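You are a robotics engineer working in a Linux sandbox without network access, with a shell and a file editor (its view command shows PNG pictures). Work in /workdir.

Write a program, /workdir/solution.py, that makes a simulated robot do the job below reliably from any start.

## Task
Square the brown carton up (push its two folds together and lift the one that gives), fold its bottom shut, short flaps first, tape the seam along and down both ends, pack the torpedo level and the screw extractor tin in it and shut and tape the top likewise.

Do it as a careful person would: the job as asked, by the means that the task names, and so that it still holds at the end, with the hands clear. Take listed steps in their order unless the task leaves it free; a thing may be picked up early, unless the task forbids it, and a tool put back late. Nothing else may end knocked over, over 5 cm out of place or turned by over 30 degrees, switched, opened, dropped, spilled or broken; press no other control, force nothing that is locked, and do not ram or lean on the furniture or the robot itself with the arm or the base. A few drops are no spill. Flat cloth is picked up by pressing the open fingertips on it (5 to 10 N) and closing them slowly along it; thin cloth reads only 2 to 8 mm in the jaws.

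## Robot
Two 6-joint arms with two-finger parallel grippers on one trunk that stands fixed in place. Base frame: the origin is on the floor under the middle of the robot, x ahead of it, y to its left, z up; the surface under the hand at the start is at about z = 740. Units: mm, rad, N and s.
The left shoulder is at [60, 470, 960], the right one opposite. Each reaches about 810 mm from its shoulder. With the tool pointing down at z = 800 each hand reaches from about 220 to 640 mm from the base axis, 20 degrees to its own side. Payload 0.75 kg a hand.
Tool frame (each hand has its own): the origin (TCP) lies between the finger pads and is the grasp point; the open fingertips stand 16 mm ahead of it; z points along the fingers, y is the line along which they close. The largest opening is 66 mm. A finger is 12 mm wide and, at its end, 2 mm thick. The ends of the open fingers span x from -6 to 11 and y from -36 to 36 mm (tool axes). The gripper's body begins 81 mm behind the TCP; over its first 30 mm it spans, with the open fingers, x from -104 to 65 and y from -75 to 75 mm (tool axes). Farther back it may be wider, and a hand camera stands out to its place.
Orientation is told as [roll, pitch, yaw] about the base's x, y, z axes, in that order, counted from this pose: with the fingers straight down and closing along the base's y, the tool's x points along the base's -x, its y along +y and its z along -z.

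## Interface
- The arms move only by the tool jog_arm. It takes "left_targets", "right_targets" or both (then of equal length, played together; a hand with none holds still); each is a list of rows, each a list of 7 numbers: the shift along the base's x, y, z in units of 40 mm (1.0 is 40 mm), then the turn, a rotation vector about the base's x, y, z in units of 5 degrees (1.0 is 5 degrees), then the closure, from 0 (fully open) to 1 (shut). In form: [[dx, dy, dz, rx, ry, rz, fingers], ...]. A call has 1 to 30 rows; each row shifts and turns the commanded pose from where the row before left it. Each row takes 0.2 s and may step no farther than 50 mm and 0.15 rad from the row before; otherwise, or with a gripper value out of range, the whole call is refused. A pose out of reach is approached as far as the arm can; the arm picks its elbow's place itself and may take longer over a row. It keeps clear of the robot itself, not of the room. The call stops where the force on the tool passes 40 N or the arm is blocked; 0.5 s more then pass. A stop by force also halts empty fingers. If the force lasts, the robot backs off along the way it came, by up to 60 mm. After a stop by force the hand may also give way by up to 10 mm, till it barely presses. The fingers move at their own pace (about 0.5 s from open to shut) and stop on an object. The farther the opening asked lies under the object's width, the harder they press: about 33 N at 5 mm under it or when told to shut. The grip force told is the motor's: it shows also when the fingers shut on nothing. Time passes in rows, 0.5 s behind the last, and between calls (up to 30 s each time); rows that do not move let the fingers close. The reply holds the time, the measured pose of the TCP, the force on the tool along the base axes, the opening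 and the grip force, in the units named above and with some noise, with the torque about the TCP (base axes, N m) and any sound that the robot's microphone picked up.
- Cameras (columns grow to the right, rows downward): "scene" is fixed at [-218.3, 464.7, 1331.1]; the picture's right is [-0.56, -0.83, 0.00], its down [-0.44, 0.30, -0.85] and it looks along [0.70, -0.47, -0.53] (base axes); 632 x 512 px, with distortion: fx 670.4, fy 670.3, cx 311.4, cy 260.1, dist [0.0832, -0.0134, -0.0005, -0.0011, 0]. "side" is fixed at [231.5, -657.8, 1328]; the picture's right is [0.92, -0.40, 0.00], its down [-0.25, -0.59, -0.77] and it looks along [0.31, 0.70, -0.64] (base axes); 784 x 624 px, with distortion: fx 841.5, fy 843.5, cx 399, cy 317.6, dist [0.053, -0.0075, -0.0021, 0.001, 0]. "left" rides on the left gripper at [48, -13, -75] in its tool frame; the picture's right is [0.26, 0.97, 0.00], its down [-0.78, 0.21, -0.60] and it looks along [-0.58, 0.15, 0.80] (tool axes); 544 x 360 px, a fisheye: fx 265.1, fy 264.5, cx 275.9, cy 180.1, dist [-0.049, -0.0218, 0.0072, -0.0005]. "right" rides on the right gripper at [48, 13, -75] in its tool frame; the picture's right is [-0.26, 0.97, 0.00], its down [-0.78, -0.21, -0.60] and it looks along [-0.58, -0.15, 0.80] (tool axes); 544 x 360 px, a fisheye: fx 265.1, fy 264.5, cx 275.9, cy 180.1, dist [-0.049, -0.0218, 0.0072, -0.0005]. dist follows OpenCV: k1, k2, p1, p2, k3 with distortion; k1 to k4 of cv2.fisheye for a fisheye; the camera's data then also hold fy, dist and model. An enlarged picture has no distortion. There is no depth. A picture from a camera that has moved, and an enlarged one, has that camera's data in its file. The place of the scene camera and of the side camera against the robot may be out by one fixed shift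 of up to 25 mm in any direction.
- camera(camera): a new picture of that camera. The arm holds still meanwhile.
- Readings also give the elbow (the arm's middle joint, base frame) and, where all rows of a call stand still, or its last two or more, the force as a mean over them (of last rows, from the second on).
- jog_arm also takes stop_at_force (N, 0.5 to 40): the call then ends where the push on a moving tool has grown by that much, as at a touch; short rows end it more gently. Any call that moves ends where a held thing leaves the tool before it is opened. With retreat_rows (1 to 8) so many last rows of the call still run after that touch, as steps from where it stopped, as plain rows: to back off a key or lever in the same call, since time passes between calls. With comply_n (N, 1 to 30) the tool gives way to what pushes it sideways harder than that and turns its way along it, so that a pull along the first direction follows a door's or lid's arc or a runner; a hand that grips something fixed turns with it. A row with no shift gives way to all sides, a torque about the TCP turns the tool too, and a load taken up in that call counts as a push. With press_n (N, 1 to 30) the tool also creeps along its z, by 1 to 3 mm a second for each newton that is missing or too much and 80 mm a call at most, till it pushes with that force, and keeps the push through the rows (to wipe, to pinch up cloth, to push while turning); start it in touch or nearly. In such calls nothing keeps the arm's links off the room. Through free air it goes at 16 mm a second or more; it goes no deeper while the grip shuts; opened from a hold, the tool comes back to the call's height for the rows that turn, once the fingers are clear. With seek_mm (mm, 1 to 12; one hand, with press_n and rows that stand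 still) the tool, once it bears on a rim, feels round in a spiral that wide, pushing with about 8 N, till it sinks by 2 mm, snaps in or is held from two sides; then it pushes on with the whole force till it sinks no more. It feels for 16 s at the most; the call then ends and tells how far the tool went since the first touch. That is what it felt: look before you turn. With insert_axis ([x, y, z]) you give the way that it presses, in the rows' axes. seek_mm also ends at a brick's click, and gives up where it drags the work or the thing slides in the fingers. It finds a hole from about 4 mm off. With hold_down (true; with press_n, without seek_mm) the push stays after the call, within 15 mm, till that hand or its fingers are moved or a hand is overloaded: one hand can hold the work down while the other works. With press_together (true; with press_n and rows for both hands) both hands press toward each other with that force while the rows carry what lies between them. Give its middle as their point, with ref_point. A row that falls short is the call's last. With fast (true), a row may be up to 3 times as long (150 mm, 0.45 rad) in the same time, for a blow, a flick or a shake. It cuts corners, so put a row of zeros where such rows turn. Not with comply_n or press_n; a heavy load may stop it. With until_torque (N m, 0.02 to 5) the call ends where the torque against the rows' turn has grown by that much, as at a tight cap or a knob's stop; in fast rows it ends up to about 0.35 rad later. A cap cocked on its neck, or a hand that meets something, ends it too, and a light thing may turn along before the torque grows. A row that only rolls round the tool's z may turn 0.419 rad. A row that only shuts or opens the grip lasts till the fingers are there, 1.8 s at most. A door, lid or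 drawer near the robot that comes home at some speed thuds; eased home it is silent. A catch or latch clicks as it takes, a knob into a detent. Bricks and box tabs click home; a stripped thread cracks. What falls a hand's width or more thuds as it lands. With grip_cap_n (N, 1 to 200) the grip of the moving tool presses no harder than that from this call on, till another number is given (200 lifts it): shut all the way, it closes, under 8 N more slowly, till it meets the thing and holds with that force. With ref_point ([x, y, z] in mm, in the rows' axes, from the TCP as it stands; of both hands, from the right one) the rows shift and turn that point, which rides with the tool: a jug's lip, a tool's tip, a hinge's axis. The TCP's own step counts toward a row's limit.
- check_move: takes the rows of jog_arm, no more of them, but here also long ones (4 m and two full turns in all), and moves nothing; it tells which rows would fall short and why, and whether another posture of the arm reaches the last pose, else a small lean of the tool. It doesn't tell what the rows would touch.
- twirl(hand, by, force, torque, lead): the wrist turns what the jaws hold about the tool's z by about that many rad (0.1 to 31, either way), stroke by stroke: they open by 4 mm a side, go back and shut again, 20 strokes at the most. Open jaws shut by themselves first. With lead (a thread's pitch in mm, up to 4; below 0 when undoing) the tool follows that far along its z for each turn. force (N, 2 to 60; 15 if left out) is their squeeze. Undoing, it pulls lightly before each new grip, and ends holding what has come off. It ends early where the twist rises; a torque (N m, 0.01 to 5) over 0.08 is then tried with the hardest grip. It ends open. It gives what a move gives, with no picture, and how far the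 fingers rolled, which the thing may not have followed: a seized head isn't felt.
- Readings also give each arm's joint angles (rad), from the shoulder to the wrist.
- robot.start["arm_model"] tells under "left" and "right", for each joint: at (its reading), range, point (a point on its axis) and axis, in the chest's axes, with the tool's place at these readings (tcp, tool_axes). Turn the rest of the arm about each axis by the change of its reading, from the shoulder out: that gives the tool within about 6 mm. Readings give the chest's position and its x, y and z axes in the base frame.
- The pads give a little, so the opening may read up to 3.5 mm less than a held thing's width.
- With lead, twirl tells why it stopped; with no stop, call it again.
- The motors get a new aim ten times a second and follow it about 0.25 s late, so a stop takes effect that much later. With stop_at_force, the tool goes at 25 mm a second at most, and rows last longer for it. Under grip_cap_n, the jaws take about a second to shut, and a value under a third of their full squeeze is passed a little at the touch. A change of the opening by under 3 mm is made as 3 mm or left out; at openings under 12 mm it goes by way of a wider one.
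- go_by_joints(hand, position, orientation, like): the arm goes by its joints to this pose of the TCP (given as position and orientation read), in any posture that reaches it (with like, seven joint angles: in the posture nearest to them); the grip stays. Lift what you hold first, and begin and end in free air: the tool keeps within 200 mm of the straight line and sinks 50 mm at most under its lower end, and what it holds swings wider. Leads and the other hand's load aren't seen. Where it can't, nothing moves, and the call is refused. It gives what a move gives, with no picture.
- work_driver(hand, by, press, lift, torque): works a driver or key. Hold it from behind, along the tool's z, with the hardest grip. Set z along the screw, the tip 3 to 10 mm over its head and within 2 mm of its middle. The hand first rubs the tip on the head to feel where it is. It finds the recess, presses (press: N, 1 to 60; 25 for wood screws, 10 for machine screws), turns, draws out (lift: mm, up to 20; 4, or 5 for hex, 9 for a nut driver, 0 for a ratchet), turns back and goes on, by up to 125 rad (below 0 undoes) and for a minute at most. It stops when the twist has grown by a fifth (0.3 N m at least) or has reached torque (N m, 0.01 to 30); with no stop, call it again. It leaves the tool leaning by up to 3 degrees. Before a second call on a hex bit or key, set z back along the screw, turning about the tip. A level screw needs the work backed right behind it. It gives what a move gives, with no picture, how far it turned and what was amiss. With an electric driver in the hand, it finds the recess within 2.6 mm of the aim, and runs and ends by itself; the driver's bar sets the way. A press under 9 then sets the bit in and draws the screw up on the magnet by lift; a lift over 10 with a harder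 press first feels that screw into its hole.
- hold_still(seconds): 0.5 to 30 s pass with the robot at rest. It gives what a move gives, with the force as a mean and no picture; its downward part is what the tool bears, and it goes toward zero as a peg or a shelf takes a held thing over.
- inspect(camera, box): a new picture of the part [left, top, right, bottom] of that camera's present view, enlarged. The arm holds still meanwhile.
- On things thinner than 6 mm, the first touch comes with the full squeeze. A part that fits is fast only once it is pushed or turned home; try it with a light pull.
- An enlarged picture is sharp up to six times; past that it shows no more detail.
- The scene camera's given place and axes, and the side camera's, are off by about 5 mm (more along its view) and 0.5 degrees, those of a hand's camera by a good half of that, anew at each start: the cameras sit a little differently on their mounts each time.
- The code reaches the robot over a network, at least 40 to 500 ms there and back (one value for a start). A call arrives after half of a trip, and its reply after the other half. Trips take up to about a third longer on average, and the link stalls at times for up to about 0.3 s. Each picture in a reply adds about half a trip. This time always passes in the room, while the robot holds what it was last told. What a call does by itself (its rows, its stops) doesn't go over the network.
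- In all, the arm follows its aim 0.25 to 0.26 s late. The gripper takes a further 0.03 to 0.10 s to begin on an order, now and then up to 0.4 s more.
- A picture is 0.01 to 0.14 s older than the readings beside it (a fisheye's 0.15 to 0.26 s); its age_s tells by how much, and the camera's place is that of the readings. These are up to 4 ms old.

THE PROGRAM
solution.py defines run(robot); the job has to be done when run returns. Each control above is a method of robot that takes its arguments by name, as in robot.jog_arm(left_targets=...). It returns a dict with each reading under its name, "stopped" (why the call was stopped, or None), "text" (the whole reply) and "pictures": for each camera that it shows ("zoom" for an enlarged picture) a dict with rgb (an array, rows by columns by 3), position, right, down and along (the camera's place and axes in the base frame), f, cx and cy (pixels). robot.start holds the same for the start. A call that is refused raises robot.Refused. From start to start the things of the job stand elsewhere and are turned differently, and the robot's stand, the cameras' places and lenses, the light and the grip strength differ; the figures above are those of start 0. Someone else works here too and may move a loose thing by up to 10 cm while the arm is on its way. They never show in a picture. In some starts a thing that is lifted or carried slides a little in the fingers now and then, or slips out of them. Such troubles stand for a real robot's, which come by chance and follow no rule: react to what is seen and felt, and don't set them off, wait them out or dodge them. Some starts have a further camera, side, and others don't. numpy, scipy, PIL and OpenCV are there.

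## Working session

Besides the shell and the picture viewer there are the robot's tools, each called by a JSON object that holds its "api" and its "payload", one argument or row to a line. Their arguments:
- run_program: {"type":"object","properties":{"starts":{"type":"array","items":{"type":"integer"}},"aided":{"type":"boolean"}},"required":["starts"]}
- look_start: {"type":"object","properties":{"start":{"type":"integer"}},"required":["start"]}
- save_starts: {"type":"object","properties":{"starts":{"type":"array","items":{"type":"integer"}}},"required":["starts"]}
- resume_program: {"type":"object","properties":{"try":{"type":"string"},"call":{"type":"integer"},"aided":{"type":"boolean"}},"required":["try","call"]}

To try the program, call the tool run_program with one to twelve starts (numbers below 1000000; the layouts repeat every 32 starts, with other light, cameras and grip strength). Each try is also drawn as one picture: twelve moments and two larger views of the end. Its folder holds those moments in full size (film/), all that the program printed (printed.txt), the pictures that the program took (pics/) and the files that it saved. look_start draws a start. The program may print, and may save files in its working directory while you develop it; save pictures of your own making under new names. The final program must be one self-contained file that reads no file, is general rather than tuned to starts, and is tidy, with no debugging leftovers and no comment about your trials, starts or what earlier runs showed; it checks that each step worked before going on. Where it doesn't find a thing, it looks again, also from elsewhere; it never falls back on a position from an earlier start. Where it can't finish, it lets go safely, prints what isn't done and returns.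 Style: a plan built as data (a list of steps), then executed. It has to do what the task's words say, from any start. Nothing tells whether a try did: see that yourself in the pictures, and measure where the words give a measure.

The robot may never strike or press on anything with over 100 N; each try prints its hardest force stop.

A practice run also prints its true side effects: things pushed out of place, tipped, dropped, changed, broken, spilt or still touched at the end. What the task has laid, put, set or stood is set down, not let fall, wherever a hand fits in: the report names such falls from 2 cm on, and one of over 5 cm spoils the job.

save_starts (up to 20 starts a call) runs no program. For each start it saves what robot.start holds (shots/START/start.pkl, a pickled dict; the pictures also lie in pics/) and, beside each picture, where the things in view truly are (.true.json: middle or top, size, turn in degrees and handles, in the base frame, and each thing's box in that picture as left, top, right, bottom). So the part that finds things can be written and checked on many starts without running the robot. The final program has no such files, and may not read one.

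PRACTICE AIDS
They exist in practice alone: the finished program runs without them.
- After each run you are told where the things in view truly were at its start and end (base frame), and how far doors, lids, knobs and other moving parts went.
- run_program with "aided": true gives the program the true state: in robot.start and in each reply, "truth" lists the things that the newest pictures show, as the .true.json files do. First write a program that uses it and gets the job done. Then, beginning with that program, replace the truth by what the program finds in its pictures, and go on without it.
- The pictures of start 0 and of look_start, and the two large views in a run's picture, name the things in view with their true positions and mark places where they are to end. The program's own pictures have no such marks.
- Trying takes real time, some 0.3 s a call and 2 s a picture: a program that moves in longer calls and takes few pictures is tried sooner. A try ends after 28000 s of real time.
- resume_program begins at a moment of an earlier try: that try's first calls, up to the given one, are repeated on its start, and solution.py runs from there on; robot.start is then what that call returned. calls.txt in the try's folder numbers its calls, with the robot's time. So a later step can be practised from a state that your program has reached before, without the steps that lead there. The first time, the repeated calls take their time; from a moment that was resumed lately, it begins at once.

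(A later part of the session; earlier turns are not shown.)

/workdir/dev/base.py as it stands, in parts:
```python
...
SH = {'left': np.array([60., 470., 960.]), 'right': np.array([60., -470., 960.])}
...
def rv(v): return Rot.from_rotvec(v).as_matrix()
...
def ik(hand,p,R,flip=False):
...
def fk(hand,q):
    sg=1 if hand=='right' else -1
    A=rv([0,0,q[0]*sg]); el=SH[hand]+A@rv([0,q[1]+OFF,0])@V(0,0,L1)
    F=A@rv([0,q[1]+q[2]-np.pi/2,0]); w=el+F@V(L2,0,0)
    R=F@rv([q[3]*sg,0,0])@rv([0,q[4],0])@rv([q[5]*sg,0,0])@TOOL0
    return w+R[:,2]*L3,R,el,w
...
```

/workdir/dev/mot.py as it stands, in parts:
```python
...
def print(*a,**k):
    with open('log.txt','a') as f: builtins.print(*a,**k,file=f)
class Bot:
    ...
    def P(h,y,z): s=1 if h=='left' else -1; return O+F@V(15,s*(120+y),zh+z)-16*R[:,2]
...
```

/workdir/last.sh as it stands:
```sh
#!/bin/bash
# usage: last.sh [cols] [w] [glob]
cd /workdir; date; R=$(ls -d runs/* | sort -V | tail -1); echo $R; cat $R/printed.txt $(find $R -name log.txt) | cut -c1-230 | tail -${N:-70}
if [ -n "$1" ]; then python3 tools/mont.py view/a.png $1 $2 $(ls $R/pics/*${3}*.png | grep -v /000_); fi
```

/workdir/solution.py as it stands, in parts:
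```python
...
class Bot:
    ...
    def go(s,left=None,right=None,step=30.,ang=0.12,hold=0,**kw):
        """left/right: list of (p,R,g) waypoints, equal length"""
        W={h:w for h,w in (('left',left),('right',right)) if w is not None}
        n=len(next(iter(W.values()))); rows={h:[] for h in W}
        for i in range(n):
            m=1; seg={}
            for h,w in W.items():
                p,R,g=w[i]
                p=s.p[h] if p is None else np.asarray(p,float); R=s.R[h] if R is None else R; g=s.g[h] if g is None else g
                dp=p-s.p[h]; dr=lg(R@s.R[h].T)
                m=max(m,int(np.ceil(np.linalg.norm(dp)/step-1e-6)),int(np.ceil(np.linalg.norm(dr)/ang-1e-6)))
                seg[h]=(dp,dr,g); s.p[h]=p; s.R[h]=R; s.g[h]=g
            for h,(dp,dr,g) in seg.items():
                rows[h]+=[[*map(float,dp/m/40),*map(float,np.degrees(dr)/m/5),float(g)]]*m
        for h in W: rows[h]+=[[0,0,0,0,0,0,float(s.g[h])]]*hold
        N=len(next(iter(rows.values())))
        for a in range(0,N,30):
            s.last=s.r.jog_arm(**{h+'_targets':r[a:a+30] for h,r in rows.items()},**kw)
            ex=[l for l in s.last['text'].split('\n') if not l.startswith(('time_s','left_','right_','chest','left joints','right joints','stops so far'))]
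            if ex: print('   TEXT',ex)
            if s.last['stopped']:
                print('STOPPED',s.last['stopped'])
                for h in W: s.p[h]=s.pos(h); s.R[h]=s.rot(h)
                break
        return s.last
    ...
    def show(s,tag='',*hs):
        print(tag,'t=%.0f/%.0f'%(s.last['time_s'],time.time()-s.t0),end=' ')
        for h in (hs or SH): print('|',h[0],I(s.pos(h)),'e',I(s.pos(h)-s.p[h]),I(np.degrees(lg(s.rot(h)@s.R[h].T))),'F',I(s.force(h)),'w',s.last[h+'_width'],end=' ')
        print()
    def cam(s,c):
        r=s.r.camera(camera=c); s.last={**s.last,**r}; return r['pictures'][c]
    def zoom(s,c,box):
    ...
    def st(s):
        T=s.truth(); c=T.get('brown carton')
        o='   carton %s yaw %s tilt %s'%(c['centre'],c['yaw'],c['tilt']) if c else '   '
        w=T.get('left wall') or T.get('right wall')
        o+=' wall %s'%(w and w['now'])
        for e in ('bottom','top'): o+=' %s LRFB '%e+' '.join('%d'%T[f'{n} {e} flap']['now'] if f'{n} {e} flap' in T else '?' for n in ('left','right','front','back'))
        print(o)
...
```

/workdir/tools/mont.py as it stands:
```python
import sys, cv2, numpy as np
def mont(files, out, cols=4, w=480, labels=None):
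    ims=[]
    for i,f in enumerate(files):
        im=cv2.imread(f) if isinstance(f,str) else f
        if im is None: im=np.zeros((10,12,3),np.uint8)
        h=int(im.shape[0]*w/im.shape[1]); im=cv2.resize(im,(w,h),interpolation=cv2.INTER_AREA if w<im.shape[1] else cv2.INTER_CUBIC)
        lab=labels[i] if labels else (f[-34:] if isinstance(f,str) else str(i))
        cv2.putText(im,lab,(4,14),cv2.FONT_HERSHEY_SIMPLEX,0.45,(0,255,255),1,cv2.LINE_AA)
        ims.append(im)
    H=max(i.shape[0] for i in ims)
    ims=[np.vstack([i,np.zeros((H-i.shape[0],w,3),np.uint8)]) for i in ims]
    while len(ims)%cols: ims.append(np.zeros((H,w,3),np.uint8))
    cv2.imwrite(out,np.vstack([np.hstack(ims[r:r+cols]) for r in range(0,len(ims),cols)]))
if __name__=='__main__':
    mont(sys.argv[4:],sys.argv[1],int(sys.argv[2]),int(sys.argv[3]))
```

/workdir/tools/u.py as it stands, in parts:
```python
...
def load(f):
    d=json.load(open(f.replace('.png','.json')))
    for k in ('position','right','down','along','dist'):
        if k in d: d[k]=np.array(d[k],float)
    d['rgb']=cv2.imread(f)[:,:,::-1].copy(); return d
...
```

```bash
cd /workdir; cat runs/02[45]*/log.txt | head; cat > /tmp/id.py <<'EOF'
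exec(open('/workdir/tools/u.py').read())
np.set_printoptions(precision=1)
for f in sorted(glob.glob('/workdir/runs/02[45]*/id.pkl')):
  D=pickle.load(open(f,'rb')); print(f)
  for h in SH:
    d=[x for x in D if x[1]==h]
    qc=np.array([ik(h,x[2],x[3]) for x in d]); qm=np.array([x[4] for x in d])
    print(h,'fk err',np.max([np.linalg.norm(fk(h,x[4])[0]-x[5]) for x in d]))
    e=(qm-qc)*1000; dq=np.diff(qc,axis=0,prepend=qc[:1])*1000; dm=np.diff(qm,axis=0,prepend=qm[:1])*1000
    for j in range(6):
        up=dm[:,j]>4; dn=dm[:,j]<-4
        print('  j',j,'up %.1f±%.1f dn %.1f±%.1f'%(e[up,j].mean(),e[up,j].std(),e[dn,j].mean(),e[dn,j].std()),'still',(~up&~dn).sum())
  for i in range(6,20): print(dq[i],e[i])
EOF
python3 /tmp/id.py
```

```text
/workdir/runs/024_start19/id.pkl
left fk err 1.2528165781115383
  j 0 up -9.6±5.3 dn -4.5±6.1 still 23
  j 1 up -10.7±7.5 dn 17.9±7.3 still 36
  j 2 up -9.3±10.5 dn 6.0±8.7 still 19
  j 3 up 8.2±18.8 dn 18.5±18.5 still 12
  j 4 up 9.3±11.0 dn 14.8±17.5 still 13
  j 5 up -11.6±22.2 dn -7.8±22.1 still 4
right fk err 1.0754688673631827
  j 0 up -5.9±7.3 dn 1.9±7.8 still 24
  j 1 up -16.6±7.7 dn 16.6±7.6 still 34
  j 2 up -8.3±9.2 dn 9.3±8.7 still 26
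  j 3 up 4.1±15.5 dn 16.2±13.3 still 14
  j 4 up 1.3±16.9 dn 7.9±18.9 still 11
  j 5 up -5.1±17.3 dn 1.7±18.2 still 7
[   79.2    33.9    92.4  1368.3  -269.1 -1048.5] [  1.8 -11.7  -1.8  20.4  -3.9  -9.2]
[ 13.1 -38.3  72.   24.1 -93.4 -58.8] [  2.7  16.6   1.2  31.3  -6.5 -24.4]
[ -13.3   44.1  -61.9  -84.5 -105.1   66.6] [  9.1 -15.5  19.1  44.8  -4.3 -33. ]
[ 18.1  17.3 -16.7   9.6  -5.  -24.9] [  2.9 -13.7  14.8  31.2  -8.3 -22.1]
[ -4.3  14.8   2.    7.2 -52.4   3.3] [  7.3 -12.6  12.7  59.   -7.9 -51.5]
[-6.6 -6.9 23.7  8.6  8.8  2.4] [  8.9  -5.7   0.1  41.4 -11.7 -36.8]
[  417.3   154.9  -585.2 -2541.3   950.4  1023.7] [-10.5 -16.6  14.3  27.7  -5.1 -23.6]
[ -26.6  -17.9    4.7   48.3 -103.7   13. ] [ -3.9   3.3   4.6  14.4   9.6 -20.5]
[ 51.5  19.5  -9.3 -53.6 -62.1 -50.8] [ -9.5 -11.2   4.8  24.    8.7 -13.7]
[-15.3   8.6  -0.6 -64.9  35.1  -5.3] [ -7.1  -8.8   1.5  27.9  -0.4 -29.4]
[ 13.2  -9.4  11.9 -40.4 -19.6  -3.3] [-11.3   0.6 -10.5  30.3   8.3 -26.1]
[ 6.1 34.2  9.4 12.9 14.7 40.3] [ -8.4  -9.6 -10.9  20.5   0.5 -24.4]
[ -853.5  -464.6   709.3  1471.2   -73.1 -1326.6] [-9.  14.1 -9.1 -1.7 23.6  4.2]
[ 10.1 -13.8  34.6 184.1  -6.1 -56. ] [-13.1  13.9 -10.8  -2.8  25.7   9.2]
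/workdir/runs/024_start51/id.pkl
left fk err 1.0321069606722282
  j 0 up -14.9±6.7 dn -10.9±6.7 still 17
  j 1 up -22.4±9.1 dn 11.9±13.5 still 34
  j 2 up -4.4±10.6 dn 2.6±12.9 still 27
  j 3 up 9.0±16.7 dn 21.5±16.0 still 6
  j 4 up 13.4±13.5 dn 19.3±18.8 still 12
  j 5 up -17.9±26.4 dn -2.6±24.6 still 8
right fk err 1.1185250937476627
  j 0 up -2.4±6.8 dn -0.0±6.8 still 11
  j 1 up -15.7±6.8 dn 14.1±6.4 still 46
  j 2 up -7.2±4.4 dn 9.4±6.0 still 26
  j 3 up -9.2±19.6 dn 3.1±18.8 still 11
  j 4 up -1.2±10.0 dn 3.6±12.0 still 9
  j 5 up 7.5±27.4 dn 8.5±21.1 still 14
[ -12.9 -425.6 1197.5  810.9 -840.1  595.5] [  9.3  -6.5  -7.9 -63.2 -20.3  79.6]
[ -16.8   16.5  -95.7  -76.1 -140.8 -120.1] [ 12.2 -23.   14.8 -43.1 -19.5  61.6]
[ 10.6 -66.9  -4.2  89.2 -14.9  33.5] [  6.6   3.9  10.  -60.4 -19.6  72.2]
[  3.9  15.3  27.5  21.2 -38.7 -33.9] [  8.7 -11.4  -6.5 -58.5 -17.9  71.1]
[ 27.1  11.   -3.6 -22.2  31.7  10.8] [  5.6 -22.5  -2.9 -64.3 -23.5  77.3]
[-18.8  13.6   7.2   2.4  47.6  -4.5] [ 15.4 -26.1  -5.1 -49.7 -32.1  62.9]
[  463.5   316.9  -786.3 -1729.4   735.9   716.8] [ -4.  -12.9  15.2   7.7  -4.   -6. ]
[   7.3 -105.8  -23.6 -145.2  -47.3 -124.4] [-4.3 20.9  8.8 14.9  3.4 -9.5]
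[-31.3  -3.5 -39.3 -42.4 -81.9  -4.6] [ -3.   24.4   8.1  17.3   5.2 -12.9]
[-16.3 -15.4  22.8  12.8  30.6 -30.5] [ -2.8  20.8  -4.7   9.4 -13.4 -12.4]
[ 27.  -10.6  14.6  -0.7  24.8  -2.1] [ -8.8  21.4  -7.3   9.2  -8.2 -10.3]
[-8.  12.  14.9 25.  12.3  4.1] [ -2.8   9.5  -4.2  12.1  -8.5 -14.4]
[-222.9 -128.6  450.4  287.9 -182.8  395.5] [ 6.1 10.  -4.5 -8.8  5.3 -1.8]
[-35.5  20.1  -7.1 -51.  -10.1  28.9] [  8.6 -10.1   4.6 -10.8  11.4   8.2]cat: 'runs/02[45]*/log.txt': No such file or directory
```

```bash
cd /workdir; cat > /tmp/id.py <<'EOF'
exec(open('/workdir/tools/u.py').read())
from scipy.optimize import least_squares
np.set_printoptions(precision=1)
for f in sorted(glob.glob('/workdir/runs/02[45]*/id.pkl')):
  D=pickle.load(open(f,'rb')); print(f)
  for h in SH:
    d=[x for x in D if x[1]==h]
    qm=np.array([ik(h,x[5],x[6]) for x in d])
    def res(z,full=False):
        qc=np.array([ik(h,x[2]+z[:3],x[3]@rv(z[3:6]/1000)) for x in d])
        de=z[6:12]/1000; off=z[12:18]/1000
        pred=np.clip(qm[:-1],qc[1:]+off-de,qc[1:]+off+de)
        r=(qm[1:]-pred)*1000
        return (r,qc) if full else np.r_[r.ravel(),z[12:18]*0.3]
    s=least_squares(res,np.r_[np.zeros(6),np.ones(6)*8,np.zeros(6)],loss='soft_l1',f_scale=3)
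    r,qc=res(s.x,True)
    print(h,'d',s.x[:3],'rot',s.x[3:6],'band',s.x[6:12],'off',s.x[12:],'rms',r.std(0),'hold',r[0::2].std(0))
for i in range(6,30): print(i,(qc[i]-qc[i-1])*1000,(qm[i]-qc[i])*1000,r[i-1])
EOF
python3 /tmp/id.py
```

```text
/workdir/runs/024_start19/id.pkl
left d [-0.2  0.2  8.1] rot [18.8 -9.4 -1.5] band [ 3.  13.1  7.8  3.7  3.9  2.8] off [-0.1 14.   8.1 -1.2 -1.   0. ] rms [1.5 3.2 2.9 4.2 3.7 4.2] hold [1.4 4.  2.7 4.1 3.8 3.4]
right d [-1.2 -0.2  7.6] rot [-15.6 -11.6   0.7] band [ 3.7 14.1  8.7  4.5  4.5  3.7] off [-0.1 16.7  4.9 -2.3 -2.   0. ] rms [1.8 3.3 2.8 4.7 2.7 4.8] hold [1.9 3.3 2.4 4.3 2.7 4.6]
/workdir/runs/024_start51/id.pkl
left d [-0.5  2.4  9.7] rot [ 20.  -12.   -1.5] band [ 2.7 13.8  8.1  4.1  3.6  3.7] off [-0.1 13.6  7.2 -2.5  0.6 -0. ] rms [2.  3.8 2.5 5.3 3.  3.8] hold [2.1 4.  2.7 5.5 3.  4. ]
right d [-0.  -0.7  8.1] rot [-14.3 -11.    1. ] band [ 2.6 14.7  8.6  4.1  4.2  3.1] off [-0.3 14.4 10.1 -1.3 -2.3 -0. ] rms [2.2 2.3 2.8 5.3 3.1 5. ] hold [2.2 2.  3.  5.5 3.7 5.2]
6 [   3.2 -449.1 1203.4  744.4 -867.3  661.5] [ -0.8  21.8  -2.5 -10.2   1.2  11.4] [ 2.1 -7.3 -4.1 -4.8 -0.7 14.4]
7 [ -18.6   22.5  -95.2  -81.6 -137.5 -119.8] [ 3.8 -1.9 19.6 10.5 -1.1 -1.7] [ 1.5 -1.6  0.9  7.7 -3.  -4.7]
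8 [ 12.  -64.8  -7.2  80.1 -19.   42.6] [-2.  24.9 18.9  9.9 -0.2 -9.6] [ 0.9 -4.2  0.1 15.3 -2.1 -6.5]
9 [  4.1  14.3  28.2  10.4 -38.8 -23.4] [  1.2  10.    1.2  22.2  -0.2 -21.3] [  4.2  -0.6  -0.4  22.6  -2.1 -24.3]
10 [ 26.8  10.4  -3.1 -12.9  32.4   2. ] [-3.5 -0.7  3.6 -3.9 -4.6  6. ] [-0.5 -0.4 -0.6 -6.7  1.9  9. ]
11 [-19.1  12.4   7.9  13.1  47.8 -14.2] [  6.2  -3.5   2.7   7.1 -13.2  -4.6] [ 3.9 -3.2  1.2 12.5 -6.6 -7.7]
12 [  453.9   324.9  -782.8 -1673.6   755.3   644.5] [-4.3  1.8 18.1  8.2 -3.5 -1.3] [-1.3  2.1 -0.6  5.4  3.   1.8]
13 [   5.2 -102.3  -27.8 -139.4  -48.6 -131.2] [-2.7 33.3 15.7 10.9  4.6  3. ] [ 0.3  4.3 -3.   8.   2.7 -0.1]
14 [-31.9  -1.9 -40.3 -40.4 -83.2  -6.3] [ 1.2 33.5 16.3  9.6  7.3 -0.9] [-1.2  4.5 -2.5  6.8  5.4 -3.9]
15 [-16.4 -15.8  22.6  13.2  31.2 -30.9] [  0.6  32.    4.2   2.4 -10.5   0.4] [-1.7  3.   2.7  5.9 -4.  -2.7]
16 [ 27.1 -10.9  14.5  -1.   25.2  -2.1] [-4.9 31.5  4.1  0.1 -7.4  3.6] [-1.9  2.5  2.5 -2.7 -0.9  1.2]
17 [-7.7 11.2 15.6 24.3 12.7  4.9] [ 0.2 19.1  7.1  4.1 -9.8 -0.8] [-2.1 -1.2  5.5  9.5 -3.3  0.5]
18 [-217.5 -135.   453.   273.  -174.7  413.5] [ 2.2 29.2 -0.7  0.3 -0.  -9.9] [-0.1  0.2 -2.3  5.7 -1.9 -6.8]
19 [-35.7  20.1  -6.6 -50.6 -10.4  27.8] [ 6.1  6.6 10.6 -1.8  4.5  2.2] [ 3.8 -2.5  4.7 -4.7  2.6  5.2]
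20 [ -49.2   54.4  -25.6  -55.2    3.  -134. ] [ 3.5 -2.8 18.8  8.4  3.2  6.4] [ 1.2 -2.5  0.1  5.6  1.7  3.4]
21 [-19.6 -16.4  -6.   -3.   36.4   3.1] [ 5.  13.8 18.8 -0.4 -1.5  6. ] [ 2.7  0.3  0.  -3.2  5.   3. ]
22 [ -7.1   3.4 -18.   11.6  31.7   1.4] [ 5.7  9.4 21.1 -6.  -7.6  6.7] [ 3.4 -1.   2.4 -0.6 -1.1  3.6]
23 [ 17.8  -7.3  -8.2 -21.   20.9 -30.6] [-2.3 16.8 19.3  1.8 -4.1  7.8] [ 0.6  0.1  0.6 -1.   2.4  4.7]
24 [ 233.6   23.7 -194.6  227.3  501.   805.8] [-1.3  2.4 16.7 -5.8 -5.9 -4.5] [ 1.7  2.7 -2.  -0.4  0.6 -1.5]
25 [  29.8   47.3   30.7  112.9   17.  -105. ] [-0.7  1.1  2.6 -4.8 -3.8  5.3] [2.3 1.4 1.1 0.6 2.7 2.3]
26 [-67.9  38.3  12.8  48.4  19.4  58.8] [ 4.3 -2.3  0.6 -5.5 -7.9 -4.1] [ 2.  -2.  -0.9 -0.1 -1.4 -1.1]
27 [ -2.8 -25.4   2.4  11.2 -33.  -26.6] [ 3.8 25.2  0.9 -3.7  3.3  3.8] [ 1.5  2.2 -0.7  1.7  1.3  0.8]
28 [ 15.   18.6   1.7  -1.8  16.3 -10.6] [-3.4  4.7  1.8 -0.8 -5.4  3.3] [-0.4 -2.   0.2  1.1  1.1  0.2]
29 [ -3.    1.7 -16.   13.6 -18.1  -9.8] [ 3.   2.9 18.  -4.5  1.8  5.4] [ 3.3 -0.1  0.2  0.9 -0.1  2.3]
```

```bash
cd /workdir; python3 tools/lay.py | cut -c1-200; cat tools/lay.py
```

```text
 0 c 398,5,4 |t 363,255,-127 (132)|s 561,339,-69 (202)|l 723,-59,-80
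 1 c 370,-115,0 |t 346,59,152 (54)|s 469,207,-39 (202)|r 414,-563,5
 2 c 479,-96,-3 |t 447,177,58 (151)|s 581,135,-61 (116)
 3 c 418,-4,-2 |t 353,262,47 (144)|s 515,284,-47 (171)|l 726,-15,-84
 4 c 389,-195,-3 |t 278,67,-41 (136)|s 540,95,148 (178)|r 481,-548,-13|l 799,-223,-92
 5 c 365,-68,-14 |t 439,254,108 (210)|s 275,212,144 (130)|l 682,-158,-98
 6 c 461,-243,23 |t 358,-20,170 (126)|s 429,136,-157 (241)|r 423,-650,19
 7 c 333,-73,17 |t 469,127,-14 (31)|s 541,257,87 (135)
 8 c 455,-105,-4 |t 411,160,34 (141)|s 650,223,102 (221)|r 478,-534,-1
 9 c 475,-65,15 |t 426,240,-152 (187)|s 624,194,46 (92)
10 c 370,-215,0 |t 317,5,-19 (100)|s 534,-29,50 (66)|r 413,-663,5
11 c 433,-107,0 |t 401,202,-78 (189)|s 536,162,58 (149)
12 c 429,-99,-7 |t 390,160,-95 (132)|s 630,112,15 (114)
13 c 435,-73,-10 |t 413,282,121 (226)|s 592,241,-158 (216)
14 c 295,-70,5 |t 466,81,-95 (16)|s 569,10,102 (-64)|l 724,-292,-79
15 c 480,-161,12 |t 297,48,172 (122)|s 582,81,-74 (96)
16 c 441,-201,-19 |t 378,178,112 (218)|s 664,112,-4 (249)|r 450,-638,24|l 706,-253,-103
17 c 424,-177,-16 |t 433,144,-107 (191)|s 291,66,74 (77)|r 409,-575,2
18 c 429,-217,2 |t 480,122,180 (217)|s 451,-19,116 (78)|r 513,-613,5
19 c 356,-142,-1 |t 343,150,-143 (172)|s 520,143,-100 (168)
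20 c 431,-89,-10 |t 472,152,-78 (124)|s 599,135,101 (130)
21 c 475,-163,19 |t 442,96,-139 (136)|s 603,137,-19 (122)|l 811,-227,-86
22 c 460,-168,2 |t 379,9,-163 (60)|s 427,105,-178 (154)
23 c 470,-65,0 |t 383,206,-122 (151)|s 679,181,-157 (126)
24 c 420,-165,0 |t 654,104,-88 (149)|s 353,1,-172 (46)|r 463,-613,5
25 c 433,-127,-1 |t 295,68,3 (73)|s 549,141,117 (150)|l 690,-160,-93
26 c 406,-239,-5 |t 286,-8,136 (100)|s 533,32,82 (161)|r 309,-631,3
27 c 420,-65,0 |t 617,55,100 (0)|s 599,206,18 (151)
28 c 407,-123,0 |t 393,86,-150 (89)|s 432,210,-179 (213)|l 725,-133,-76
29 c 355,-54,-13 |t 356,171,-51 (99)|s 455,290,175 (238)
30 c 388,-113,1 |t 322,72,10 (66)|s 541,154,-58 (144)|r 483,-511,-14
31 c 389,-139,14 |t 297,102,142 (136)|s 591,165,166 (126)|r 391,-534,3|l 747,-187,-98
import json,glob,numpy as np
def things(s):
    T={}
    for f in glob.glob(f'/workdir/shots/{s}/pics/*.true.json'):
        for t in json.load(open(f))['things']: T[t['name']]=t
    if 'brown carton' not in T:
        t=T['brown carton inside']; a=np.radians(t['yaw']+90)
        T['brown carton']={'centre':[t['top'][0]+45*np.cos(a),t['top'][1]+45*np.sin(a),742],'yaw':t['yaw']}
    return T
if __name__=='__main__':
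  for s in range(32):
    try: T=things(s)
    except KeyError: print(s,'?'); continue
    c=T['brown carton']; a=np.radians(c['yaw']+90); R=np.array([[np.cos(a),-np.sin(a)],[np.sin(a),np.cos(a)]])
    o=f"{s:2d} c {c['centre'][0]:.0f},{c['centre'][1]:.0f},{c['yaw']+90:.0f} "
    for n in ('torpedo level','screw extractor tin','red tape gun','leaflet'):
        if n in T:
            t=T[n]; p=R.T@(np.array(t['centre'][:2])-c['centre'][:2]); o+=f"|{n[:1]} {t['centre'][0]:.0f},{t['centre'][1]:.0f},{t['yaw']:.0f}"+(f" ({p[1]-120:.0f})" if n[0] in 'ts' else '')
    print(o)
```

```bash
cd /workdir; mkdir -p old; mv dev/e[1-6].py old/; cat > dev/core.py <<'EOF'
import cv2
import numpy as np
from scipy.optimize import least_squares
from scipy.spatial.transform import Rotation

# ---------------------------------------------------------------- geometry
# Poses are 4 x 4 matrices; lengths are in mm and angles in degrees unless noted.


def at(x=0.0, y=0.0, z=0.0):
    pose = np.eye(4)
    pose[:3, 3] = x, y, z
    return pose


def turn(rotvec):
    pose = np.eye(4)
    pose[:3, :3] = cv2.Rodrigues(np.asarray(rotvec, float))[0]
    return pose


def rx(angle):
    return turn([np.radians(angle), 0, 0])


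def ry(angle):
    return turn([0, np.radians(angle), 0])


def rz(angle):
    return turn([0, 0, np.radians(angle)])


def inv(pose):
    return np.linalg.inv(pose)


def place(pose):
    return pose[:3, 3]


def heading(pose):
    return np.degrees(np.arctan2(pose[1, 0], pose[0, 0]))


def carry(pose, points):
    return np.asarray(points, float) @ pose[:3, :3].T + pose[:3, 3]


def between(a, b):
    """Shift and rotation vector (rad), in base axes, that lead from pose a to pose b."""
    return place(b) - place(a), Rotation.from_matrix(b[:3, :3] @ a[:3, :3].T).as_rotvec()


def blend(a, b, part):
    shift, rotvec = between(a, b)
    pose = turn(rotvec * part) @ a
    pose[:3, 3] = place(a) + shift * part
    return pose


def sind(angle):
    return np.sin(np.radians(angle))


def cosd(angle):
    return np.cos(np.radians(angle))


def norm(vector):
    return float(np.linalg.norm(vector))


def wrap(angle, period=360.0):
    return (angle + period / 2) % period - period / 2


# ---------------------------------------------------------------- arms

HANDS = ("left", "right")
SIDE = {"left": 1, "right": -1}
TABLE = 740.0
DOWN = np.diag([-1.0, 1.0, -1.0, 1.0])
TIPS = at(z=-16)  # pose of the fingertips -> pose of the TCP
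UPPER_ARM, ELBOW_OFFSET, FOREARM, WRIST = np.hypot(300, 60), np.arctan2(60, 300), 300.0, 199.7
REACH = 590.0  # shoulder to wrist
LIMITS = np.array([[-3.05, 3.05], [-1.81, 1.22], [0.04, 3.10], [-3.05, 3.05], [-1.83, 2.19], [-3.05, 3.05]])
FRICTION = np.array([0.003, 0.014, 0.0083])  # rad by which the three big joints trail their aim


def shoulder(hand):
    return np.array([60.0, 470.0 * SIDE[hand], 960.0])


def stretch(hand, pose):
    return norm(carry(pose, [0, 0, -WRIST]) - shoulder(hand))


def joints_for(hand, pose, near):
    """The six joint angles (rad) for a TCP pose, in the wrist posture nearest to `near`."""
    wrist = carry(pose, [0, 0, -WRIST]) - shoulder(hand)
    span = np.clip(norm(wrist), 20.0, UPPER_ARM + FOREARM - 0.5)
    swing = np.arctan2(wrist[1], wrist[0])
    lift = (np.pi / 2 - np.arctan2(wrist[2], np.hypot(*wrist[:2]))
            - np.arccos((UPPER_ARM ** 2 + span ** 2 - FOREARM ** 2) / (2 * UPPER_ARM * span)))
    elbow = np.pi - np.arccos((UPPER_ARM ** 2 + FOREARM ** 2 - span ** 2) / (2 * UPPER_ARM * FOREARM))
    m = (turn([0, np.pi / 2 - lift - elbow, 0]) @ turn([0, 0, -swing]) @ pose @ ry(-90))[:3, :3]
    roll, pitch, spin = np.arctan2(m[1, 0], -m[2, 0]), np.arccos(np.clip(m[0, 0], -1, 1)), np.arctan2(m[0, 1], m[0, 2])
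    sign = -SIDE[hand]
    options = [np.array([sign * swing, lift - ELBOW_OFFSET, elbow + ELBOW_OFFSET,
                         wrap(sign * roll + half, 2 * np.pi), pitch * np.cos(half), wrap(sign * spin + half, 2 * np.pi)])
               for half in (0.0, np.pi)]
    return min(options, key=lambda q: np.abs(q - near).sum())


def links(hand, q):
    """Elbow, wrist and TCP pose for six joint angles."""
    sign = -SIDE[hand]
    base = at(*shoulder(hand)) @ turn([0, 0, sign * q[0]])
    elbow = base @ turn([0, q[1] + ELBOW_OFFSET, 0]) @ at(z=UPPER_ARM)
    wrist = elbow @ turn([0, q[2] - ELBOW_OFFSET - np.pi / 2, 0]) @ at(x=FOREARM)
    tool = wrist @ turn([sign * q[3], 0, 0]) @ turn([0, q[4], 0]) @ turn([sign * q[5], 0, 0]) @ ry(90) @ at(z=WRIST)
    return place(elbow), place(wrist), tool


def slack(q):
    return float(np.minimum(q - LIMITS[:, 0], LIMITS[:, 1] - q).min())


class Trouble(Exception):
    """A step did not work."""


class Arms:
    """Moves the hands along paths and makes up for the friction of the soft joints."""

    def __init__(self, robot):
        self.robot = robot
        self.reply = robot.start
        self.aim = {hand: self.pose(hand) for hand in HANDS}
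        self.lead = {hand: np.zeros(3) for hand in HANDS}
        self.grip = {hand: float(self.width(hand) < 60) for hand in HANDS}

    def pose(self, hand):
        pose = turn(Rotation.from_euler("xyz", self.reply[hand + "_orientation"]).as_rotvec()) @ DOWN
        pose[:3, 3] = self.reply[hand + "_position"]
        return pose

    def joints(self, hand):
        return np.delete(self.reply[hand + "_joint angles"], 2)

    def width(self, hand):
        return self.reply[hand + "_width"]

    def lag(self, hand):
        """How far the hand is held back from its aim; it pushes with about 1 N for each mm."""
        return place(self.aim[hand]) - place(self.pose(hand))

    def rows(self, hand, poses, grips):
        near = self.joints(hand)
        q = joints_for(hand, self.aim[hand], near)
        sent = links(hand, q + np.r_[self.lead[hand], 0, 0, 0])[2]
        rows = []
        for pose, grip in zip(poses, grips):
            beyond = stretch(hand, pose) - REACH
            if beyond > 0:
                pose = at(*(shoulder(hand) - carry(pose, [0, 0, -WRIST])) * beyond / (beyond + REACH)) @ pose
            before, q = q, joints_for(hand, pose, q)
            self.watch(hand, beyond, q, before)
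            self.lead[hand] = np.clip(self.lead[hand] + 5 * (q - before)[:3], -FRICTION, FRICTION)
            target = links(hand, q + np.r_[self.lead[hand], 0, 0, 0])[2]
            shift, rotvec = between(sent, target)
            part = min(1.0, 49 / max(norm(shift), 1e-6), 0.147 / max(norm(rotvec), 1e-6))
            sent = blend(sent, target, part)
            rows.append([float(v) for v in (*shift * part / 40, *np.degrees(rotvec * part) / 5, grip)])
            self.aim[hand] = pose
        self.grip[hand] = grips[-1]
        return rows

    def watch(self, hand, beyond, q, before):
        pass

    def move(self, paths, step=25.0, grip=None, touch=(), rest=0, **options):
        """Play equally long lists of poses, one list a hand, with `step` mm a row at most.

        `grip` is the closure to reach along the way. Hands named in `touch` end against something and keep
        their push. Tells whether the rows ran to their end."""
        paths = {hand: [self.aim[hand], *(path if isinstance(path, list) else [path])] for hand, path in paths.items()}
        poses = {hand: [] for hand in paths}
        for i in range(len(next(iter(paths.values()))) - 1):
            legs = [between(path[i], path[i + 1]) for path in paths.values()]
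            count = int(np.ceil(max(max(norm(s) / step, norm(r) / min(0.115, step / 150), 0.1) for s, r in legs)))
            for hand, path in paths.items():
                poses[hand] += [blend(path[i], path[i + 1], (k + 1) / count) for k in range(count)]
        rows = {}
        for hand, path in poses.items():
            end = self.grip[hand] if grip is None else grip[hand] if isinstance(grip, dict) else grip
            grips = list(np.linspace(self.grip[hand], end, len(path) + 1)[1:])
            rows[hand] = self.rows(hand, path + path[-1:] * rest, grips + [end] * rest)
        done = True
        for first in range(0, len(next(iter(rows.values()))), 30):
            self.reply = self.robot.jog_arm(**{hand + "_targets": r[first:first + 30] for hand, r in rows.items()}, **options)
            if self.reply["stopped"] or "out of reach" in self.reply["text"]:
                done = False
                break
        for hand in paths:
            if not done:
                self.lead[hand] = np.zeros(3)
            if not done or hand not in touch:
                self.aim[hand] = self.pose(hand)
        return done

    def settle(self, targets, within=2.5, tries=2):
        """Creep the hands onto their targets in free air."""
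        for _ in range(tries):
            off = {hand: pose for hand, pose in targets.items() if norm(between(self.pose(hand), pose)[0]) > within}
            if off:
                self.move(off, step=10)

    def swing(self, targets, near=None, **options):
        """Go to the targets with the joints turning evenly."""
        ends = {}
        for hand, pose in targets.items():
            start = joints_for(hand, self.aim[hand], self.joints(hand))
            ends[hand] = start, joints_for(hand, pose, start if near is None else near[hand])
        count = 1
        while True:
            paths = {hand: [links(hand, a + (b - a) * k / count)[2] for k in range(count + 1)] for hand, (a, b) in ends.items()}
            legs = [between(a, b) for path in paths.values() for a, b in zip(path, path[1:])]
            if all(norm(s) < 38 and norm(r) < 0.11 for s, r in legs):
                return self.move({hand: path[1:] for hand, path in paths.items()}, step=40, **options)
            count += 1

    def fingers(self, hand, grip, touch=(), **options):
        self.move({hand: self.aim[hand]}, grip=grip, touch=touch, rest=2, **options)
        return self.width(hand)

    def picture(self, camera):
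        reply = self.robot.camera(camera=camera)
        self.reply = {**self.reply, **reply}
        return reply["pictures"][camera]
EOF
cat > dev/aid.py <<'EOF'

import builtins, time, pickle
np.set_printoptions(precision=2, suppress=True, linewidth=200)
def print(*a,**k):
    with open('log.txt','a') as f: builtins.print(*a,**k,file=f)
def I(v): return '('+' '.join('%d'%round(x) for x in v)+')'
class Dev(Arms):
    def __init__(s,robot):
        super().__init__(robot); s.t0=time.time(); s.warn={}; s.want=dict(s.aim); s.T={}
    def watch(s,h,beyond,q,before):
        if beyond>2: s.warn[h+' beyond']=max(s.warn.get(h+' beyond',0),round(beyond))
        if slack(q)<0.03: s.warn[h+' limit']=I(np.degrees(q))
        if np.abs(q-before).max()>0.5: s.warn[h+' jump']=I(np.degrees(before))+I(np.degrees(q))
    def move(s,paths,**kw):
        ok=super().move(paths,**kw)
        for h,p in paths.items(): s.want[h]=p[-1] if isinstance(p,list) else p
        ex=[l for l in s.reply['text'].split('\n') if not l.startswith(('time_s','left_','right_','chest','left joints','right joints','stops so far'))]
        if ex: print('   TEXT',ex)
        if s.warn: print('   WARN',s.warn); s.warn={}
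        return ok
    def show(s,tag='',*hs):
        print(tag,'t=%.0f/%.0f'%(s.reply['time_s'],time.time()-s.t0),end=' ')
        for h in (hs or HANDS):
            d,r=between(s.want[h],s.pose(h))
            print('|',h[0],I(place(s.pose(h))),'e',I(d),I(np.degrees(r)),'F',I(s.reply[h+'_force']),'w',s.width(h),end=' ')
        print()
    def picture(s,c):
        p=super().picture(c); s.T={t['name'].replace('brown carton ',''):t for t in s.reply.get('truth',[])}; return p
    def zoom(s,c,box): return s.robot.inspect(camera=c,box=[int(b) for b in box])['pictures']['zoom']
    def st(s):
        T=s.T; c=T.get('brown carton')
        o='   carton %s yaw %s tilt %s'%(I(c['centre']),c['yaw'],c['tilt']) if c else '   '
        w=T.get('left wall') or T.get('right wall')
        o+=' wall %s'%(w and w['now'])
        for e in ('bottom','top'): o+=' %s LRFB '%e+' '.join('%d'%round(T[f'{n} {e} flap']['now']) if f'{n} {e} flap' in T else '?' for n in ('left','right','front','back'))
        g=T.get('red tape gun')
        if g and g['centre'][2]>775: o+=' gun %s %s %s'%(I(g['centre']),g['yaw'],g['tilt'])
        print(o)
    def look(s,tag='',c='side'): s.show(tag); s.picture(c); s.st()
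    def lying(s):
        c=s.T['brown carton']; return at(c['centre'][0],c['centre'][1],TABLE)@rz(c['yaw']+90)
    def upright(s):
        l=np.array(s.T['left wall']['centre']); r=np.array(s.T['right wall']['centre']); d=l-r
        if d[1]<0: d=-d
        return at(*((l+r)/2)[:2],TABLE)@rz(np.degrees(np.arctan2(-d[0],d[1])))
    def thing(s,n):
        c=s.T[n]; return at(c['centre'][0],c['centre'][1],TABLE)@rz(c['yaw'])
EOF
cat > mk.sh <<'EOF'
#!/bin/bash
cd /workdir; cat dev/core.py dev/aid.py $(for f in "$@"; do echo dev/$f.py; done) > solution.py; python3 -m py_compile solution.py; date
EOF
cat > /tmp/k.py <<'EOF'
exec(open('/workdir/dev/core.py').read())
import pickle
D=pickle.load(open('/workdir/runs/024_start19/id.pkl','rb'))
for x in D[:12:3]:
    T=np.eye(4);T[:3,:3]=x[6];T[:3,3]=x[5]
    q=joints_for(x[1],T,x[4]); print(np.round(q-x[4],3),np.round(between(links(x[1],q)[2],T),4))
q=np.array([.3,.2,1.,.4,-.5,.6]); print(joints_for('left',links('left',q)[2],q+.3))
EOF
python3 /tmp/k.py
```

```text
[ 0.001 -0.001  0.002 -0.001 -0.001  0.002] [[ 0.  0.  0.]
 [-0.  0. -0.]]
[ 0.001 -0.001  0.002 -0.001 -0.002  0.002] [[ 0.  0. -0.]
 [-0.  0. -0.]]
[ 0.001 -0.001  0.002 -0.001 -0.003  0.002] [[ 0. -0.  0.]
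 [ 0. -0. -0.]]
[ 0.    -0.002  0.003  0.001 -0.002  0.   ] [[ 0. -0. -0.]
 [-0. -0.  0.]]
[ 0.3  0.2  1.   0.4 -0.5  0.6]
```

```bash
cd /workdir; cat > dev/x1.py <<'EOF'
def fetch(b,P,Q,zg=27):
    h='left'
    best=min((0,180),key=lambda a:abs(wrap(heading(P)+a+20)))
    G=rz(best)@at(z=zg)@DOWN
    b.swing({h:at(z=110)@P@G},grip=0); b.settle({h:at(z=110)@P@G})
    b.move({h:P@G},step=15); b.show('at',h); b.fingers(h,1); b.show('shut',h)
    b.move({h:at(z=90)@P@G},step=15); b.move({h:at(z=90)@Q@G}); b.move({h:at(z=2)@Q@G},step=15); b.show('set',h)
    b.fingers(h,0); b.move({h:at(z=160)@Q@G})
def clamp(h,M,gap):
    s=SIDE[h]
    return M@at(y=s*(123.5+gap))@rx(-s*90)@DOWN@TIPS
def tip(b,C0,C1,a0,a1,lift):
    def both(L,**kw): return b.move({h:[clamp(h,*l) for l in L] for h in HANDS},**kw)
    M0=C0@ry(0); M1=C1@ry(90)
    def cl(h,M,gap): return clamp(h,M,gap)
    b.swing({h:clamp(h,at(z=130)@M0,50) for h in HANDS},grip=0)
def grasp(h,M,gap):
    s=SIDE[h]
    return M@at(y=s*(123.5+gap))@rx(-s*90)@DOWN@TIPS
def turn90(b,M0,M1,lift):
    def both(L,**kw): return b.move({h:[grasp(h,*l) for l in L] for h in HANDS},**kw)
    b.swing({h:grasp(h,at(z=130)@M0,50) for h in HANDS},grip=0)
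    both([(M0,25)]); b.settle({h:grasp(h,M0,25) for h in HANDS}); b.look('beside')
    both([(M0,-12)],step=8,touch=HANDS); b.look('squeeze')
    U0=at(z=lift-M0[2,3])@M0; U1=at(z=lift-M1[2,3])@M1
    both([(U0,-12)],step=15,touch=HANDS); b.look('up')
    both([(blend(U0,U1,t),-12) for t in np.linspace(0,1,16)[1:]],touch=HANDS); b.look('turned')
    both([(M1,-12)],step=10,touch=HANDS); b.look('down')
    both([(M1,30)],step=10); both([(at(z=130)@M1,80)]); b.look('clear')
def run(robot):
    b=Dev(robot); b.picture('side'); C=b.lying(); P=b.thing('torpedo level')
    b.move({'right':at(0,-80,80)@b.aim['right']})
    fetch(b,P,at(300,370,TABLE)@rz(heading(P)))
    turn90(b,C@at(0,0,110),at(400+22,-20,872)@ry(90),945)
EOF
./mk.sh x1
```

```text
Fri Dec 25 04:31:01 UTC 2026
```

{"api": "resume_program", "payload": {
  "try": "017_start19",
  "call": 28,
  "aided": true
}}

```text
start 19: the program ran to its end; ended at 105 s after 25 calls; force stops 0; side effects: none; picture: runs/025_start19/film.png
truly, at the start (base frame, mm): brown carton middle [356.0, -142.0, 742.0], turned -91.0 degrees; torpedo level middle [343.0, 150.0, 759.0], turned -143.0 degrees; brown carton inside top [311.0, -141.0, 828.0], turned -91.0 degrees; screw extractor tin middle [520.0, 143.0, 755.0], turned -100.0 degrees; brown carton left wall middle [357.0, -106.0, 749.0], turned to 2.0 degrees (shut 90.0, open 0.0); brown carton left bottom flap middle [267.0, -105.0, 749.0], turned to 0.0 degrees (shut 90.0, open 0.0); brown carton front bottom flap middle [262.0, -140.0, 742.0], turned to 0.0 degrees (shut 90.0, open 0.0); brown carton left top flap middle [447.0, -108.0, 749.0], turned to 0.0 degrees (shut 90.0, open 0.0); brown carton front top flap middle [450.0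, -143.0, 742.0], turned to 0.0 degrees (shut 90.0, open 0.0); brown carton back wall middle [353.0, -311.0, 752.0], turned to 178.0 degrees (shut 90.0, open 0.0); brown carton back bottom flap middle [259.0, -310.0, 752.0], turned to 0.0 degrees (shut 90.0, open 0.0); brown carton back top flap middle [447.0, -313.0, 752.0], turned to 0.0 degrees (shut 90.0, open 0.0); brown carton right wall middle [352.0, -347.0, 745.0], turned to 2.0 degrees (shut 90.0, open 0.0); brown carton right bottom flap middle [263.0, -345.0, 745.0], turned to -0.0 degrees (shut 90.0, open 0.0); brown carton right top flap middle [442.0, -348.0, 745.0], turned to -0.0 degrees (shut 90.0, open 0.0)
truly, at the end (base frame, mm): brown carton middle [328.0, -22.0, 876.0], turned -86.0 degrees; torpedo level middle [300.0, 372.0, 759.0], turned -149.0 degrees; brown carton inside top [415.0, -17.0, 921.0], turned -86.0 degrees; brown carton left bottom flap middle [408.0, 95.0, 966.0], turned to 0.0 degrees (shut 90.0, open 0.0); brown carton right bottom flap middle [422.0, -148.0, 966.0], turned to 0.0 degrees (shut 90.0, open 0.0); brown carton left wall middle [408.0, 95.0, 876.0], turned to 83.3 degrees (shut 90.0, open 0.0); brown carton right wall middle [422.0, -148.0, 876.0], turned to 83.3 degrees (shut 90.0, open 0.0); brown carton back bottom flap middle [502.0, -31.0, 970.0], turned to 0.0 degrees (shut 90.0, open 0.0); brown carton left top flap middle [408.0, 95.0, 787.0], turned to 0.0 degrees (shut 90.0, open 0.0); brown carton front bottom flap middle [329.0, -22.0, 970.0], turned to 0.4 degrees (shut 90.0, open 0.0); brown carton right top flap middle [422.0, -148.0, 787.0], turned to -0.0 degrees (shut 90.0, open 0.0); brown carton back wall middle [502.0, -31.0, 876.0],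 turned to 96.7 degrees (shut 90.0, open 0.0); brown carton back top flap middle [501.0, -31.0, 783.0], turned to 0.6 degrees (shut 90.0, open 0.0); brown carton front top flap middle [328.0, -22.0, 783.0], turned to 0.4 degrees (shut 90.0, open 0.0); leaflet middle [717.0, -166.0, 873.0], turned -95.0 degrees; red tape gun middle [518.0, -537.0, 769.0], turned -8.0 degrees
truly, parts that move: brown carton left wall turns from 90 (shut) to 0 (open) degrees: 2 at the start, 2 to 88.8 on the way, 83.3 at the end; brown carton left bottom flap turns from 90 (shut) to 0 (open) degrees: 0 at the start, 0 to 0 on the way, 0 at the end; brown carton front bottom flap turns from 90 (shut) to 0 (open) degrees: 0 at the start, 0 to 0.4 on the way, 0.4 at the end; brown carton left top flap turns from 90 (shut) to 0 (open) degrees: 0 at the start, 0 to 0 on the way, 0 at the end; brown carton front top flap turns from 90 (shut) to 0 (open) degrees: 0 at the start, -0.7 to 0.4 on the way, 0.4 at the end; brown carton back wall turns from 90 (shut) to 0 (open) degrees: 178 at the start, 91.2 to 178 on the way, 96.7 at the end; brown carton back bottom flap turns from 90 (shut) to 0 (open) degrees: 0 at the start, 0 to 0 on the way, 0 at the end; brown carton back top flap turns from 90 (shut) to 0 (open) degrees: 0 at the start, 0 to 2.4 on the way, 0.6 at the end
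```

```bash
cd /workdir; ./last.sh 4 400
```

```text
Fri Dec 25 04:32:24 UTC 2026
runs/025_start19
at t=70/8 | l (334 169 768) e (-3 3 1) (0 0 0) F (2 -2 4) w 65.8 
shut t=72/10 | l (334 169 767) e (0 0 -2) (0 0 0) F (6 -7 10) w 21.3 
set t=79/18 | l (298 372 770) e (-2 2 1) (0 0 0) F (3 -1 3) w 21.3 
beside t=90/30 | l (366 56 850) e (-1 1 0) (0 0 0) F (-7 6 7) w 66.1 | r (354 -276 851) e (-2 -1 1) (0 1 0) F (-7 0 7) w 66.1 
   carton (361 -110 742) yaw -92.0 tilt 0 wall 84.2 bottom LRFB 0 0 0 0 top LRFB 0 0 ? 0
squeeze t=92/33 | l (375 28 850) e (10 11 0) (0 0 1) F (-12 29 10) w 66.1 | r (366 -249 850) e (9 -11 0) (1 0 -3) F (-6 -23 7) w 66.1 
   carton (371 -112 742) yaw -92.0 tilt 0 wall 88.8 bottom LRFB 0 0 0 0 top LRFB 0 0 ? 0
up t=94/38 | l (380 28 933) e (15 11 -12) (1 1 2) F (10 14 -11) w 65.5 | r (369 -248 946) e (13 -11 2) (1 0 -3) F (10 -20 -9) w 66.1 
   carton (376 -115 832) yaw -92.0 tilt 4 wall 85.9 bottom LRFB 0 0 0 0 top LRFB 0 0 ? 0
turned t=98/45 | l (431 116 938) e (9 9 -7) (1 0 2) F (-5 16 -7) w 66.1 | r (435 -163 940) e (13 -16 -5) (-1 -1 -2) F (-9 -22 3) w 65.5 
   carton (331 -29 935) yaw -86.0 tilt 91 wall 87.6 bottom LRFB 0 0 0 0 top LRFB 0 0 0 0
down t=101/50 | l (434 117 884) e (12 9 12) (0 1 3) F (-10 20 18) w 66.1 | r (435 -162 870) e (13 -14 -2) (-1 0 -2) F (-8 -22 10) w 65.5 
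   carton (332 -23 876) yaw -86.0 tilt 90 wall 83.4 bottom LRFB 0 0 0 0 top LRFB 0 0 -1 2
clear t=104/55 | l (424 198 1003) e (2 -1 1) (0 0 0) F (-2 -2 -7) w 66.1 | r (425 -239 1003) e (3 1 1) (0 0 0) F (-2 2 -7) w 66.1 
   carton (328 -22 876) yaw -86.0 tilt 90 wall 83.3 bottom LRFB 0 0 0 0 top LRFB 0 0 0 1
```

View /workdir/view/a.png

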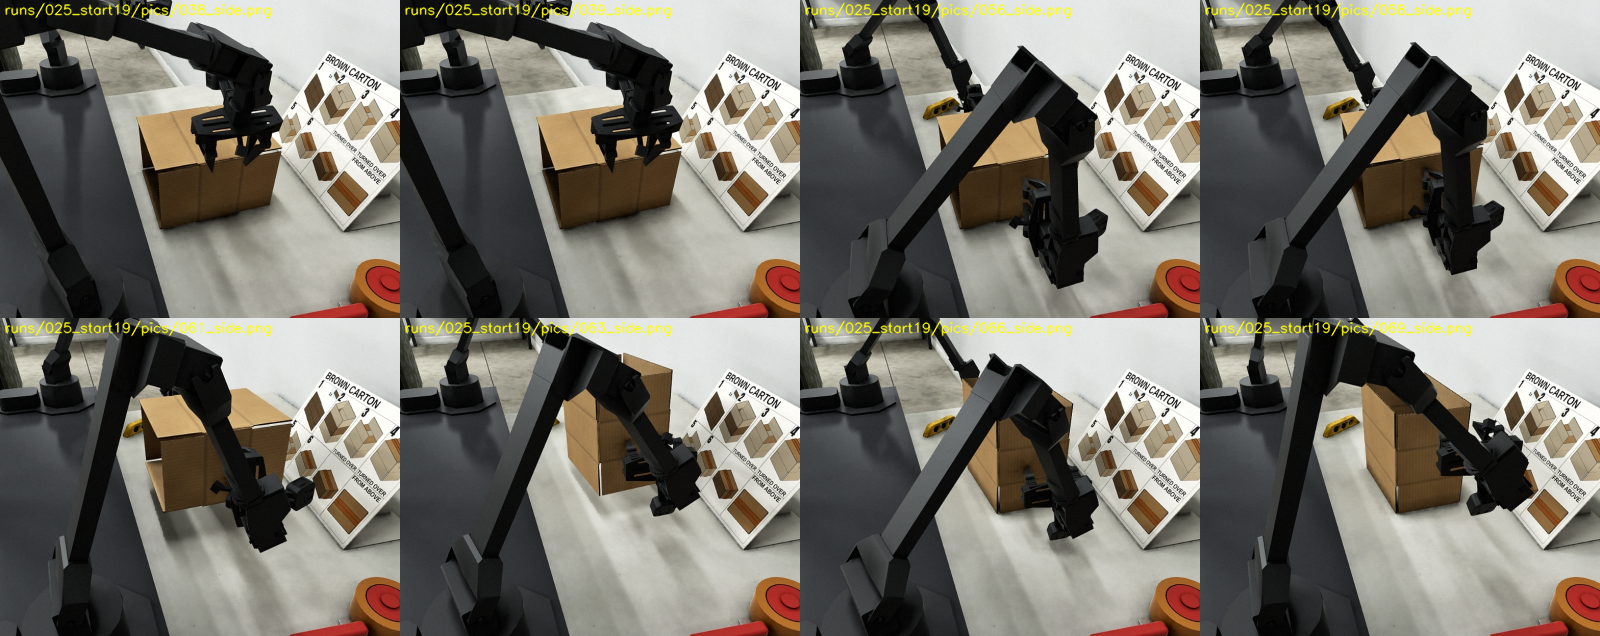

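```bash
cd /workdir; cat > /tmp/id2.py <<'EOF'
exec(open('/workdir/dev/core.py').read())
import pickle,glob
np.set_printoptions(precision=2,suppress=True)
def P(p,R): T=np.eye(4);T[:3,:3]=R;T[:3,3]=p;return T
def jac(h,q):
    T=links(h,q)[2]; J=[]
    for i in range(6):
        s,r=between(T,links(h,q+np.eye(6)[i]*1e-4)[2]); J.append(np.r_[s/1000,r]/1e-4)
    return np.array(J).T
for f in sorted(glob.glob('/workdir/runs/024*/id.pkl')):
  D=pickle.load(open(f,'rb'))
  for h in HANDS:
    d=[x for x in D if x[1]==h]
    qm=np.array([joints_for(h,P(x[5],x[6]),x[4]) for x in d]); F=np.array([x[7] for x in d])
    Ji=np.array([np.linalg.inv(jac(h,q)).T[:3] for q in qm])
    def res(z):
        qc=np.array([joints_for(h,P(x[2]+z[:3],x[3])@turn(z[3:6]/1000),x[4]) for x in d])
        K=np.r_[z[6],z[7],z[8],z[9],z[9],z[9]]
        return np.r_[(np.einsum('nij,nj->ni',Ji,K*(qm-qc-z[10:16]/1000))-F).ravel(),z[10:16]*0.02]
    s=least_squares(res,np.r_[0,0,8,0,0,0,100,100,100,20,np.zeros(6)],loss='soft_l1')
    print(h,s.x[:6],'K',s.x[6:10],'off',s.x[10:],'rms',s.fun.std(),F.std())
EOF
python3 /tmp/id2.py
```

```text
left [  0.39  -0.82   8.19  18.94 -11.26  56.45] K [ 60.83 111.55 172.4   -5.36] off [ -5.84   8.64  10.98 -52.    -2.64  -0.  ] rms 1.9017519108304468 5.6595860992492035
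right [ -2.88  -0.21   5.26 -16.85 -13.04  47.63] K [ 37.54 100.14 193.84   1.91] off [ -4.25  12.79  -7.81  28.75 -36.48   0.  ] rms 1.6173036536152767 5.2551371952609465
left [-1.48  2.34  9.84 17.68 -8.35 38.21] K [ 66.68 113.57 181.36  -6.91] off [ -5.16   9.77   5.95 -52.49   4.5    0.  ] rms 1.7182606188841978 5.053721835397627
right [ -2.46  -0.95   7.62 -13.92 -11.54  19.17] K [ 43.14 112.18 195.41  -1.79] off [-3.15 15.21 -0.67 14.49 10.91  0.03] rms 1.7184656214186276 5.656775305658742
```

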